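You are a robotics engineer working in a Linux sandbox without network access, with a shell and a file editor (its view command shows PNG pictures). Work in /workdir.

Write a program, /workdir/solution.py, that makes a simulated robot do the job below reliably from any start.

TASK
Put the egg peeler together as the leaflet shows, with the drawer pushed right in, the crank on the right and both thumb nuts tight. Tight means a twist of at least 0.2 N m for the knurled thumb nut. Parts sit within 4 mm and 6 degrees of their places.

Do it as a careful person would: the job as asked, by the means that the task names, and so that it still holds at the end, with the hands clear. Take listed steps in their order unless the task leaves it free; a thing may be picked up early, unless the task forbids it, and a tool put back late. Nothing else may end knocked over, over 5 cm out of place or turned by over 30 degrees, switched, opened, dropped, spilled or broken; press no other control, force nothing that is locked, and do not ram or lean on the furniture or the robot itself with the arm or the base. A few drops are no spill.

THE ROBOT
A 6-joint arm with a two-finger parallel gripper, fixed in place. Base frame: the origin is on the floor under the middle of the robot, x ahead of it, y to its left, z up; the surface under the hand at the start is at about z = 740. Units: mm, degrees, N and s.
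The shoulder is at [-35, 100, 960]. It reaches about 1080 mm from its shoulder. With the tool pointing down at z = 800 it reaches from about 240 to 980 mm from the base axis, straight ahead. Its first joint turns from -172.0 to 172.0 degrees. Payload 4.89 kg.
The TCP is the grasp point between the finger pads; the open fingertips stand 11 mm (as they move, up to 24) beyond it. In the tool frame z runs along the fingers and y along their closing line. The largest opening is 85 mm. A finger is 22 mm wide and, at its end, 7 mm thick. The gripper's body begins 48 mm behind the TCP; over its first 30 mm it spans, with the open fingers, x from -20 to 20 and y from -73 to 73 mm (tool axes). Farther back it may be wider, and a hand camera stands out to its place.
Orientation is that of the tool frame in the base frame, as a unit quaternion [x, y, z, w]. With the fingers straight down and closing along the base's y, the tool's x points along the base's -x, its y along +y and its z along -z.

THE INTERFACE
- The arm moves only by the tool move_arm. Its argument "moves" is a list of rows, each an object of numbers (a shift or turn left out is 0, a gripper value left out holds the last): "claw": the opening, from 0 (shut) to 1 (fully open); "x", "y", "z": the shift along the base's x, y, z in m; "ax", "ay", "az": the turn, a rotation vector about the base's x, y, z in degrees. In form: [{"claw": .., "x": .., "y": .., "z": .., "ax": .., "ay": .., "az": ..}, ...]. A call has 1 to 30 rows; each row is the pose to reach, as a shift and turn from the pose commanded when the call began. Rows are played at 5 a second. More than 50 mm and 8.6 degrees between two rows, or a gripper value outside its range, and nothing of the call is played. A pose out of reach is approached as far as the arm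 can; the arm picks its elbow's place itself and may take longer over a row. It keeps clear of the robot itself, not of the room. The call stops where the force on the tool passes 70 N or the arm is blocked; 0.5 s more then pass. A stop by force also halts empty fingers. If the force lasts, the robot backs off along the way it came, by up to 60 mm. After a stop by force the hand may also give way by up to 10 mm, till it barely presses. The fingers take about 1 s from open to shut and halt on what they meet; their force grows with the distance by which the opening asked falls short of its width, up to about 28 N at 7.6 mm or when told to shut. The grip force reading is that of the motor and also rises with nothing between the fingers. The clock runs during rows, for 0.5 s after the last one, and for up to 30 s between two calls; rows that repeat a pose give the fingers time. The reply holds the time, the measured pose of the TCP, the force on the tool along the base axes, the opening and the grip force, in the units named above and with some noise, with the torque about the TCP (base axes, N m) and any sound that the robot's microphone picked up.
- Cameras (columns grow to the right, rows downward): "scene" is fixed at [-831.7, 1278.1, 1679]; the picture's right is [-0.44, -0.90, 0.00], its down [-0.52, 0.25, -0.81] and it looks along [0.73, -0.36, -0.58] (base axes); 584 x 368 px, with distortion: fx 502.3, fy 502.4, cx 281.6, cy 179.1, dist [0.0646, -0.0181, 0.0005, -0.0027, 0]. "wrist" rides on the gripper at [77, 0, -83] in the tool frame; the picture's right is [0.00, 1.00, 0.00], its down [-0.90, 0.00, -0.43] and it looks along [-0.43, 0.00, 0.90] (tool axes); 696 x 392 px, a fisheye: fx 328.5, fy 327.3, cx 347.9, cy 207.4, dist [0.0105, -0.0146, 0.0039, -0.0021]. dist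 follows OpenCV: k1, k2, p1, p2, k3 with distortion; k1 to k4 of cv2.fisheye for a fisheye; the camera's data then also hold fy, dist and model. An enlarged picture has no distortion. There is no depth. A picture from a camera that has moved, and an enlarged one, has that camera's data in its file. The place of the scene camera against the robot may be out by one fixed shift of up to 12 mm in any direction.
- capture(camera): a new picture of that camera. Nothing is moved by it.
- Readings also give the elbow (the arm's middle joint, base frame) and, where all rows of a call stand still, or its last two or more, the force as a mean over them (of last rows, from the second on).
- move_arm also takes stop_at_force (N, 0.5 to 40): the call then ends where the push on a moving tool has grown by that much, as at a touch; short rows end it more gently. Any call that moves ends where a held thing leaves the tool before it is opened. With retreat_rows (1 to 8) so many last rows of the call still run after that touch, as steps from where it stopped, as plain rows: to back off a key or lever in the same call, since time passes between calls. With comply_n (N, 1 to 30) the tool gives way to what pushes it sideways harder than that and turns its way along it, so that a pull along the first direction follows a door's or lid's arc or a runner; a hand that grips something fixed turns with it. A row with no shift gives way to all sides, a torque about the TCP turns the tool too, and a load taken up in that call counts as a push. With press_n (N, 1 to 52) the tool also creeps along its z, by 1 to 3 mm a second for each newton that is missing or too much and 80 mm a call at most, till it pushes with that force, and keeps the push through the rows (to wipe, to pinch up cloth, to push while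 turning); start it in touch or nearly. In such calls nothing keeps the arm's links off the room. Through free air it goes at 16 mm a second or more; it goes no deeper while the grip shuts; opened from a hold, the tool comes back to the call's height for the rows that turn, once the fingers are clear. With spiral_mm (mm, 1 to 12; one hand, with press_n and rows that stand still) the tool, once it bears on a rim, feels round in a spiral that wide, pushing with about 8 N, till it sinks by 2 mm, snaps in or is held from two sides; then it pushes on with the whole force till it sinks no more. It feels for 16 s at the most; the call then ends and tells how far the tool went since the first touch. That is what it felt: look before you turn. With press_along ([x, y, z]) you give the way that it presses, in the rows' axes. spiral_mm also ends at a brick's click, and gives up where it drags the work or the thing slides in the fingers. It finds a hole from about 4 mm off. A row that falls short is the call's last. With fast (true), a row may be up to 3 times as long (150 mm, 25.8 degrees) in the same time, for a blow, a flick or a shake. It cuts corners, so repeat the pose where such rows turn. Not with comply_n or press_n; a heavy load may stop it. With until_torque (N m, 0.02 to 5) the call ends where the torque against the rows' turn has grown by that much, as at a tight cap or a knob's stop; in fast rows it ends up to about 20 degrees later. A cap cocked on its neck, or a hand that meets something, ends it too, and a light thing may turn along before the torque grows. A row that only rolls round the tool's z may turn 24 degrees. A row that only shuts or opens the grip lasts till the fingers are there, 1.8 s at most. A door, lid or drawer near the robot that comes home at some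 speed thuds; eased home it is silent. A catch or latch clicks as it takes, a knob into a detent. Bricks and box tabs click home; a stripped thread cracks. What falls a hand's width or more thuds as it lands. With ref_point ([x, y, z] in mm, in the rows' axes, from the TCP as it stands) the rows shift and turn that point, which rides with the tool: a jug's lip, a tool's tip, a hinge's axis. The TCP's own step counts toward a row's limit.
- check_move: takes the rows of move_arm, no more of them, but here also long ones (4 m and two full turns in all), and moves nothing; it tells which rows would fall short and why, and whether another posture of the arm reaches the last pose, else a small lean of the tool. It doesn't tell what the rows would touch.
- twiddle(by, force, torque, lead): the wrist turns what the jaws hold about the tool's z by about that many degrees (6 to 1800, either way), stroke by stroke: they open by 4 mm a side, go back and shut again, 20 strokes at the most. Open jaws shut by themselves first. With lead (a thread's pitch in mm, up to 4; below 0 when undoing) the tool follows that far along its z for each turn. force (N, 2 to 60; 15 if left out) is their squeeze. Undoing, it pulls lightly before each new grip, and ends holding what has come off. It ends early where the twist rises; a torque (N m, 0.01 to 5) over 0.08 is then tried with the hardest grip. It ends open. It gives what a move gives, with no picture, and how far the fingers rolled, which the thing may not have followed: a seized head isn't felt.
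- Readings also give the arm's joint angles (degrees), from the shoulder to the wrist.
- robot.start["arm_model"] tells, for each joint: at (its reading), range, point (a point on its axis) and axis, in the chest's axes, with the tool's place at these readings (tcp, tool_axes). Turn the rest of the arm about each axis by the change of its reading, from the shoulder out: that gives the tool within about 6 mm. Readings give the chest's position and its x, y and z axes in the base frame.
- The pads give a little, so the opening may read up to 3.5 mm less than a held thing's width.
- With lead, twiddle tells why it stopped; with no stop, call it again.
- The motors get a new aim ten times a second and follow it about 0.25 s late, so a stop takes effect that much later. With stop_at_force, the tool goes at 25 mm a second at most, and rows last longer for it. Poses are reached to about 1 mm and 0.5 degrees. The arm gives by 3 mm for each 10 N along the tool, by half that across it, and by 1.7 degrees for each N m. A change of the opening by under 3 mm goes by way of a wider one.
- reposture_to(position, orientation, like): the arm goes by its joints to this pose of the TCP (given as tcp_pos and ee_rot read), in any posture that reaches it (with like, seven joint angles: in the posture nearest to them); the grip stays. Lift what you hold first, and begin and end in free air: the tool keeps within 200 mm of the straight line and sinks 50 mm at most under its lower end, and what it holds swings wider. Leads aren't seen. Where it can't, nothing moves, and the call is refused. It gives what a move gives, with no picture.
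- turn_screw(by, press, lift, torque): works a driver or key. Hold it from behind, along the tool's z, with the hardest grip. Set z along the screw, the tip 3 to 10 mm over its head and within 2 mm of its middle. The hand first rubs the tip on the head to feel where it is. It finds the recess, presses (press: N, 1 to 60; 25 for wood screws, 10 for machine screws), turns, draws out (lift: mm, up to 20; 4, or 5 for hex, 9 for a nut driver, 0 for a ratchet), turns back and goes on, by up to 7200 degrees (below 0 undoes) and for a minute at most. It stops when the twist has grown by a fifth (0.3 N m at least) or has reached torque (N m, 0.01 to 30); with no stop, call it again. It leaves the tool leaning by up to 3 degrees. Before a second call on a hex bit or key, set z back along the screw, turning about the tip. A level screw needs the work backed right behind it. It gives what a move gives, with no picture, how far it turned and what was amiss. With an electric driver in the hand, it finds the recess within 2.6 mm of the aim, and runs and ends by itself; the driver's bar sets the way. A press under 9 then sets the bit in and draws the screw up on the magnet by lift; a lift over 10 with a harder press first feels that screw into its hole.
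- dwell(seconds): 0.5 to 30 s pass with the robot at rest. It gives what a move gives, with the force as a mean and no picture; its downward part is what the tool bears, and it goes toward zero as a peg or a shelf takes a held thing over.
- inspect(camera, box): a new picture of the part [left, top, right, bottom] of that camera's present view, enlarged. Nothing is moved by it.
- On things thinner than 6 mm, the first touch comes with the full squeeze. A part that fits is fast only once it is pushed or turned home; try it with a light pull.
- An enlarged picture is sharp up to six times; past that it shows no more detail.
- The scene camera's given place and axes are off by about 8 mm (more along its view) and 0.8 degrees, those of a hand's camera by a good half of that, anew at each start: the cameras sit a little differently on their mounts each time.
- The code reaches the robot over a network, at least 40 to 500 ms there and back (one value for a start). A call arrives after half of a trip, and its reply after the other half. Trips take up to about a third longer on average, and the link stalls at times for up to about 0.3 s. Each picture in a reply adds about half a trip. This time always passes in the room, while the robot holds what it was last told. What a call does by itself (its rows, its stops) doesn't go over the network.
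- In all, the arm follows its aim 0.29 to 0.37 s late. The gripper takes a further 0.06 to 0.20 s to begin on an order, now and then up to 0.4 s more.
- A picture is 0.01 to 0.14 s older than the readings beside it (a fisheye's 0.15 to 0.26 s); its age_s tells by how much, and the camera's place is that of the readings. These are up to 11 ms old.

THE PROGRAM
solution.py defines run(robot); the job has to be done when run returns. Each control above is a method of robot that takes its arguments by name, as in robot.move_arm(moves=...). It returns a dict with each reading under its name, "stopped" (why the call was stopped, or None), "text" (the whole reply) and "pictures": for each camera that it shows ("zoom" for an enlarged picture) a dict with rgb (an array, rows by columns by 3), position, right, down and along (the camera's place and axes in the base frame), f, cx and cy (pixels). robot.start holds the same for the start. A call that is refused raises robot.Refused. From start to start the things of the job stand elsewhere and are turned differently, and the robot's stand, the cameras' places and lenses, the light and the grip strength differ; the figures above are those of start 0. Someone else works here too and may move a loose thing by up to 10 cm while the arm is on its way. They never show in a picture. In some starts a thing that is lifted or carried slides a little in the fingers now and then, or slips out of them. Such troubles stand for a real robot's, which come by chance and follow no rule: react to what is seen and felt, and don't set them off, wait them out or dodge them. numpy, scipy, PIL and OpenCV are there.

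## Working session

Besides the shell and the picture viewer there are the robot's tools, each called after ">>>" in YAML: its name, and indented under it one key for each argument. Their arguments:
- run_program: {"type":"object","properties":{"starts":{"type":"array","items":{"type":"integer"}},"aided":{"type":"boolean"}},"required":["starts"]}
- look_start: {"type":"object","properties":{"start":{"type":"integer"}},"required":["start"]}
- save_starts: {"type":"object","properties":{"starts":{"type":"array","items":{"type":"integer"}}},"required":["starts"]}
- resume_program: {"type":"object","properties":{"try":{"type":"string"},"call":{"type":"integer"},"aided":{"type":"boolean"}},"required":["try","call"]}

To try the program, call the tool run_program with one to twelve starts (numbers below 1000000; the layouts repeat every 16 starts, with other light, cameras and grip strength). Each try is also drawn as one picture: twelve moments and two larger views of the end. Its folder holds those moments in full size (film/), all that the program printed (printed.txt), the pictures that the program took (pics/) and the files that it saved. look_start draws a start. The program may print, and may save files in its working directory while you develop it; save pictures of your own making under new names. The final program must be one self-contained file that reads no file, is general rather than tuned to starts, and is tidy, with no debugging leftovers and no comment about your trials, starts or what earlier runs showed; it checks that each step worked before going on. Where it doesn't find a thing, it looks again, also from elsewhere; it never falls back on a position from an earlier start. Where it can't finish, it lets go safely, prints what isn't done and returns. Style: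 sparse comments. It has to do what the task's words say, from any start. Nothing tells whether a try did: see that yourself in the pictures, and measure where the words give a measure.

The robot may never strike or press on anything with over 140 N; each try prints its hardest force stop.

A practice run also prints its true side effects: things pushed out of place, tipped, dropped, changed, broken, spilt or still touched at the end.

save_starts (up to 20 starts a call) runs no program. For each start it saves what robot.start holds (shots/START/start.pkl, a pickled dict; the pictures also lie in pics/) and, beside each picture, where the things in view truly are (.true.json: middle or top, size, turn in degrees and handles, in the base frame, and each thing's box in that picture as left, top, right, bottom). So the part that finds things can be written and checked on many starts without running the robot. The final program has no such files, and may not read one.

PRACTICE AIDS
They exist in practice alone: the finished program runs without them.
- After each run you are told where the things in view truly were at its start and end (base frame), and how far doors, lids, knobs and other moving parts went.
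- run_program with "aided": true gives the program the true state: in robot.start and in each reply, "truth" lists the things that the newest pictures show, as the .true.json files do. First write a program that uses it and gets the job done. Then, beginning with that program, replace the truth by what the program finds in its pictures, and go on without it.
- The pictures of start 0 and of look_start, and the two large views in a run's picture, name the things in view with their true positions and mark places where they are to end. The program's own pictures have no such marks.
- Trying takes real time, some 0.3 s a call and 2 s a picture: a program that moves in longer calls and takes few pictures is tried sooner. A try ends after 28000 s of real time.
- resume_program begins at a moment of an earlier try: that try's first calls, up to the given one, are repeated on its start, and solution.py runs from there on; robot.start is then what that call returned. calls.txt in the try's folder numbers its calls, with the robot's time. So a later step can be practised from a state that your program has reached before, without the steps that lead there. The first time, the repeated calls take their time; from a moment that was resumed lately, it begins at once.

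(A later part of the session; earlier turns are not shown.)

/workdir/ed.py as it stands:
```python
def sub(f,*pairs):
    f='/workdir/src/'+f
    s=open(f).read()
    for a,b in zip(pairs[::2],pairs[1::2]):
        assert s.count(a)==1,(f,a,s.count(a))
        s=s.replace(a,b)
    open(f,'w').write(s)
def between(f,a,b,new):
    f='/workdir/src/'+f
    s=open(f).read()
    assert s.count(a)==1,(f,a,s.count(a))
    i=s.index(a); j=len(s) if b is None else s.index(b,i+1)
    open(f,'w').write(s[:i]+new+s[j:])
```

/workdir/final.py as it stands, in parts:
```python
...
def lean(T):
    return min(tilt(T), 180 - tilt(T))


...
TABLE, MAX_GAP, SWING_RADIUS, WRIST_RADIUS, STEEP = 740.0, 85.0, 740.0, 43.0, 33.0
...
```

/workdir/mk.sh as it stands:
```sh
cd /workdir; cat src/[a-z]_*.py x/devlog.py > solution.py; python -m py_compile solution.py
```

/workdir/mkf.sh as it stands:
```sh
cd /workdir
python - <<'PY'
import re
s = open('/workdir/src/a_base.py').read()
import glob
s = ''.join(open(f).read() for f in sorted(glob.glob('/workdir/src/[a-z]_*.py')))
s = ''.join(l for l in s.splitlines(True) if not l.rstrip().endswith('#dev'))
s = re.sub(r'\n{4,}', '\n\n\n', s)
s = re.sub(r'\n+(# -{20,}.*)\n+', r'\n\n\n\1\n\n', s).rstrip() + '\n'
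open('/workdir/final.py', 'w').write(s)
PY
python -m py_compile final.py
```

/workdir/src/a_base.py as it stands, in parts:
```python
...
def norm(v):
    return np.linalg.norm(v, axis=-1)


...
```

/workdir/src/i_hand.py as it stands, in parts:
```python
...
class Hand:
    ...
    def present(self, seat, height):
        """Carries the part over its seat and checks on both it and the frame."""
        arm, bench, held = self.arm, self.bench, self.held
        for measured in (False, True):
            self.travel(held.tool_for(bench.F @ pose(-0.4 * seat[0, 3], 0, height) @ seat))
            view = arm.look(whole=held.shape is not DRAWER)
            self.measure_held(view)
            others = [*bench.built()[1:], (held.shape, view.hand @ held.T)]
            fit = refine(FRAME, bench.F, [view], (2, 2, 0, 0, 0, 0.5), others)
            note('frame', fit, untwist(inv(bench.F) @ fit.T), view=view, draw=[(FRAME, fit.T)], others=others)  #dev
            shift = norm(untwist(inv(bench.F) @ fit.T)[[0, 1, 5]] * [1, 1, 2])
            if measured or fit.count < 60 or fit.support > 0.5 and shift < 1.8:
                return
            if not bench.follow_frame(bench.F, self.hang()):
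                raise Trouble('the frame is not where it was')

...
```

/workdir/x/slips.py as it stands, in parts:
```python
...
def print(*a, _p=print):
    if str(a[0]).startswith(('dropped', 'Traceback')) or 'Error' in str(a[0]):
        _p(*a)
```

>>> run_program:
  starts: [54,47,40,62]
  aided: true

```text
start 54: the program ran to its end; ended at 940 s after 278 calls; force stops 0; side effects: none; picture: runs/034_start54/film.png
truly, at the start (base frame, mm): egg peeler frame middle [332.0, 728.0, 817.0], turned -89.0 degrees; shell drawer middle [48.0, 613.0, 757.0], turned 138.0 degrees; rubber roller middle [-54.0, 811.0, 761.0], turned 42.0 degrees; rubber roller middle [-11.0, 763.0, 761.0], turned 42.0 degrees; feed spiral with crank middle [-115.0, 912.0, 752.0], turned 33.0 degrees; bearing bar middle [237.0, 523.0, 748.0], turned -59.0 degrees; bearing bar middle [265.0, 419.0, 748.0], turned -36.0 degrees; copper spray pipe middle [449.0, 410.0, 790.0], turned 49.0 degrees; water funnel middle [440.0, 517.0, 778.0], turned -24.0 degrees; splash guard middle [518.0, 350.0, 783.0], turned 49.0 degrees; knurled thumb nut middle [320.0, 498.0, 747.0], turned -38.0 degrees; knurled thumb nut middle [386.0, 434.0, 747.0], turned -64.0 degrees; drying stand middle [483.0, 380.0, 752.0], turned -41.0 degrees; funnel block middle [440.0, 517.0, 750.0], turned -24.0 degrees
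truly, at the end (base frame, mm): egg peeler frame middle [332.0, 728.0, 817.0], turned -89.0 degrees; shell drawer middle [320.0, 726.0, 765.0], turned -89.0 degrees; rubber roller middle [-54.0, 811.0, 761.0], turned 42.0 degrees; rubber roller middle [-11.0, 763.0, 761.0], turned 42.0 degrees; feed spiral with crank middle [-115.0, 912.0, 752.0], turned 33.0 degrees; bearing bar middle [235.0, 522.0, 748.0], turned -58.0 degrees; bearing bar middle [248.0, 427.0, 748.0], turned -22.0 degrees; copper spray pipe middle [449.0, 410.0, 790.0], turned 49.0 degrees; water funnel middle [533.0, 597.0, 773.0], turned -25.0 degrees; splash guard middle [327.0, 730.0, 769.0], turned 90.0 degrees; knurled thumb nut middle [320.0, 498.0, 747.0], turned -40.0 degrees; knurled thumb nut middle [386.0, 434.0, 747.0], turned -64.0 degrees; funnel block middle [438.0, 518.0, 750.0], turned -23.0 degrees
dropped ['splash guard'] failed ['splash guard']

start 47: the program ran to its end; ended at 510 s after 178 calls; force stops 0; side effects: none; picture: runs/034_start47/film.png
truly, at the start (base frame, mm): egg peeler frame middle [361.0, 650.0, 817.0], turned 119.0 degrees; shell drawer middle [114.0, 543.0, 757.0], turned -49.0 degrees; rubber roller middle [18.0, 767.0, 761.0], turned 33.0 degrees; rubber roller middle [200.0, 758.0, 755.0], turned -137.0 degrees; feed spiral with crank middle [-82.0, 864.0, 752.0], turned 57.0 degrees; bearing bar middle [264.0, 390.0, 748.0], turned -117.0 degrees; bearing bar middle [367.0, 291.0, 748.0], turned 143.0 degrees; copper spray pipe middle [557.0, 404.0, 790.0], turned 47.0 degrees; water funnel middle [576.0, 685.0, 773.0], turned 81.0 degrees; splash guard middle [624.0, 341.0, 783.0], turned 47.0 degrees; knurled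 thumb nut middle [305.0, 458.0, 747.0], turned -85.0 degrees; knurled thumb nut middle [455.0, 394.0, 747.0], turned -20.0 degrees; drying stand middle [590.0, 373.0, 752.0], turned -43.0 degrees
truly, at the end (base frame, mm): egg peeler frame middle [309.0, 688.0, 817.0], turned 46.0 degrees; shell drawer middle [318.0, 682.0, 765.0], turned 46.0 degrees; rubber roller middle [18.0, 767.0, 761.0], turned 33.0 degrees; rubber roller middle [200.0, 758.0, 755.0], turned -137.0 degrees; feed spiral with crank middle [-82.0, 864.0, 752.0], turned 57.0 degrees; bearing bar middle [264.0, 390.0, 748.0], turned -117.0 degrees; bearing bar middle [367.0, 291.0, 748.0], turned 143.0 degrees; copper spray pipe middle [557.0, 404.0, 790.0], turned 47.0 degrees; water funnel middle [576.0, 685.0, 773.0], turned 81.0 degrees; splash guard middle [339.0, 662.0, 873.0], turned 46.0 degrees; knurled thumb nut middle [305.0, 458.0, 747.0], turned -85.0 degrees; knurled thumb nut middle [455.0, 394.0, 747.0], turned -20.0 degrees; funnel block middle [481.0, 481.0, 750.0], turned -45.0 degrees; roller rest middle [35.0, 740.0, 749.0], turned -57.0 degrees
dropped ['splash guard'] failed []

start 40: the program ran to its end; ended at 574 s after 215 calls; force stops 0; side effects: none; picture: runs/034_start40/film.png
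truly, at the start (base frame, mm): egg peeler frame middle [733.0, 422.0, 817.0], turned 9.0 degrees; shell drawer middle [452.0, 462.0, 757.0], turned -90.0 degrees; rubber roller middle [613.0, 703.0, 761.0], turned -19.0 degrees; rubber roller middle [592.0, 643.0, 761.0], turned -19.0 degrees; feed spiral with crank middle [566.0, 850.0, 752.0], turned 8.0 degrees; bearing bar middle [457.0, 299.0, 748.0], turned 127.0 degrees; bearing bar middle [602.0, -15.0, 748.0], turned -76.0 degrees; copper spray pipe middle [581.0, 135.0, 790.0], turned -1.0 degrees; water funnel middle [594.0, 266.0, 773.0], turned 7.0 degrees; splash guard middle [580.0, 43.0, 783.0], turned -1.0 degrees; knurled thumb nut middle [744.0, 277.0, 747.0], turned 57.0 degrees; knurled thumb nut middle [867.0, 246.0, 747.0], turned -117.0 degrees
truly, at the end (base frame, mm): egg peeler frame middle [716.0, 442.0, 817.0], turned -80.0 degrees; shell drawer middle [705.0, 440.0, 765.0], turned -80.0 degrees; rubber roller middle [613.0, 703.0, 761.0], turned -19.0 degrees; rubber roller middle [592.0, 643.0, 761.0], turned -19.0 degrees; feed spiral with crank middle [566.0, 850.0, 752.0], turned 8.0 degrees; bearing bar middle [419.0, 305.0, 748.0], turned 123.0 degrees; bearing bar middle [602.0, -15.0, 748.0], turned -76.0 degrees; copper spray pipe middle [809.0, 102.0, 748.0], turned 90.0 degrees; water funnel middle [594.0, 266.0, 773.0], turned 7.0 degrees; splash guard middle [676.0, 435.0, 873.0], turned -80.0 degrees; knurled thumb nut middle [744.0, 277.0, 747.0], turned 57.0 degrees; knurled thumb nut middle [867.0, 246.0, 747.0], turned -117.0 degrees; roller rest middle [603.0, 673.0, 749.0], turned -109.0 degrees; funnel block middle [680.0, 200.0, 750.0], turned -90.0 degrees
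dropped ['splash guard'] failed []

start 62: the program ran to its end; ended at 810 s after 256 calls; force stops 0; side effects: none; picture: runs/034_start62/film.png
truly, at the start (base frame, mm): egg peeler frame middle [331.0, 700.0, 817.0], turned -47.0 degrees; shell drawer middle [168.0, 562.0, 757.0], turned -50.0 degrees; rubber roller middle [63.0, 818.0, 761.0], turned 62.0 degrees; rubber roller middle [119.0, 787.0, 761.0], turned 62.0 degrees; feed spiral with crank middle [-55.0, 898.0, 752.0], turned 33.0 degrees; bearing bar middle [559.0, 758.0, 748.0], turned -137.0 degrees; bearing bar middle [307.0, 398.0, 748.0], turned 131.0 degrees; copper spray pipe middle [493.0, 349.0, 790.0], turned 45.0 degrees; water funnel middle [366.0, 360.0, 773.0], turned -146.0 degrees; splash guard middle [558.0, 284.0, 783.0], turned 45.0 degrees; knurled thumb nut middle [415.0, 478.0, 747.0], turned 66.0 degrees; knurled thumb nut middle [386.0, 524.0, 747.0], turned -172.0 degrees
truly, at the end (base frame, mm): egg peeler frame middle [331.0, 700.0, 817.0], turned -47.0 degrees; shell drawer middle [322.0, 693.0, 765.0], turned -47.0 degrees; rubber roller middle [63.0, 818.0, 761.0], turned 62.0 degrees; rubber roller middle [119.0, 787.0, 761.0], turned 62.0 degrees; feed spiral with crank middle [-55.0, 898.0, 752.0], turned 33.0 degrees; bearing bar middle [559.0, 758.0, 748.0], turned -137.0 degrees; bearing bar middle [307.0, 398.0, 748.0], turned 131.0 degrees; copper spray pipe middle [496.0, 345.0, 790.0], turned 45.0 degrees; water funnel middle [622.0, 598.0, 773.0], turned 60.0 degrees; splash guard middle [301.0, 673.0, 873.0], turned 133.0 degrees; knurled thumb nut middle [413.0, 478.0, 747.0], turned 66.0 degrees; knurled thumb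 nut middle [386.0, 524.0, 747.0], turned -172.0 degrees; roller rest middle [91.0, 802.0, 749.0], turned -28.0 degrees; funnel block middle [519.0, 518.0, 750.0], turned -39.0 degrees
dropped ['splash guard'] failed []
```

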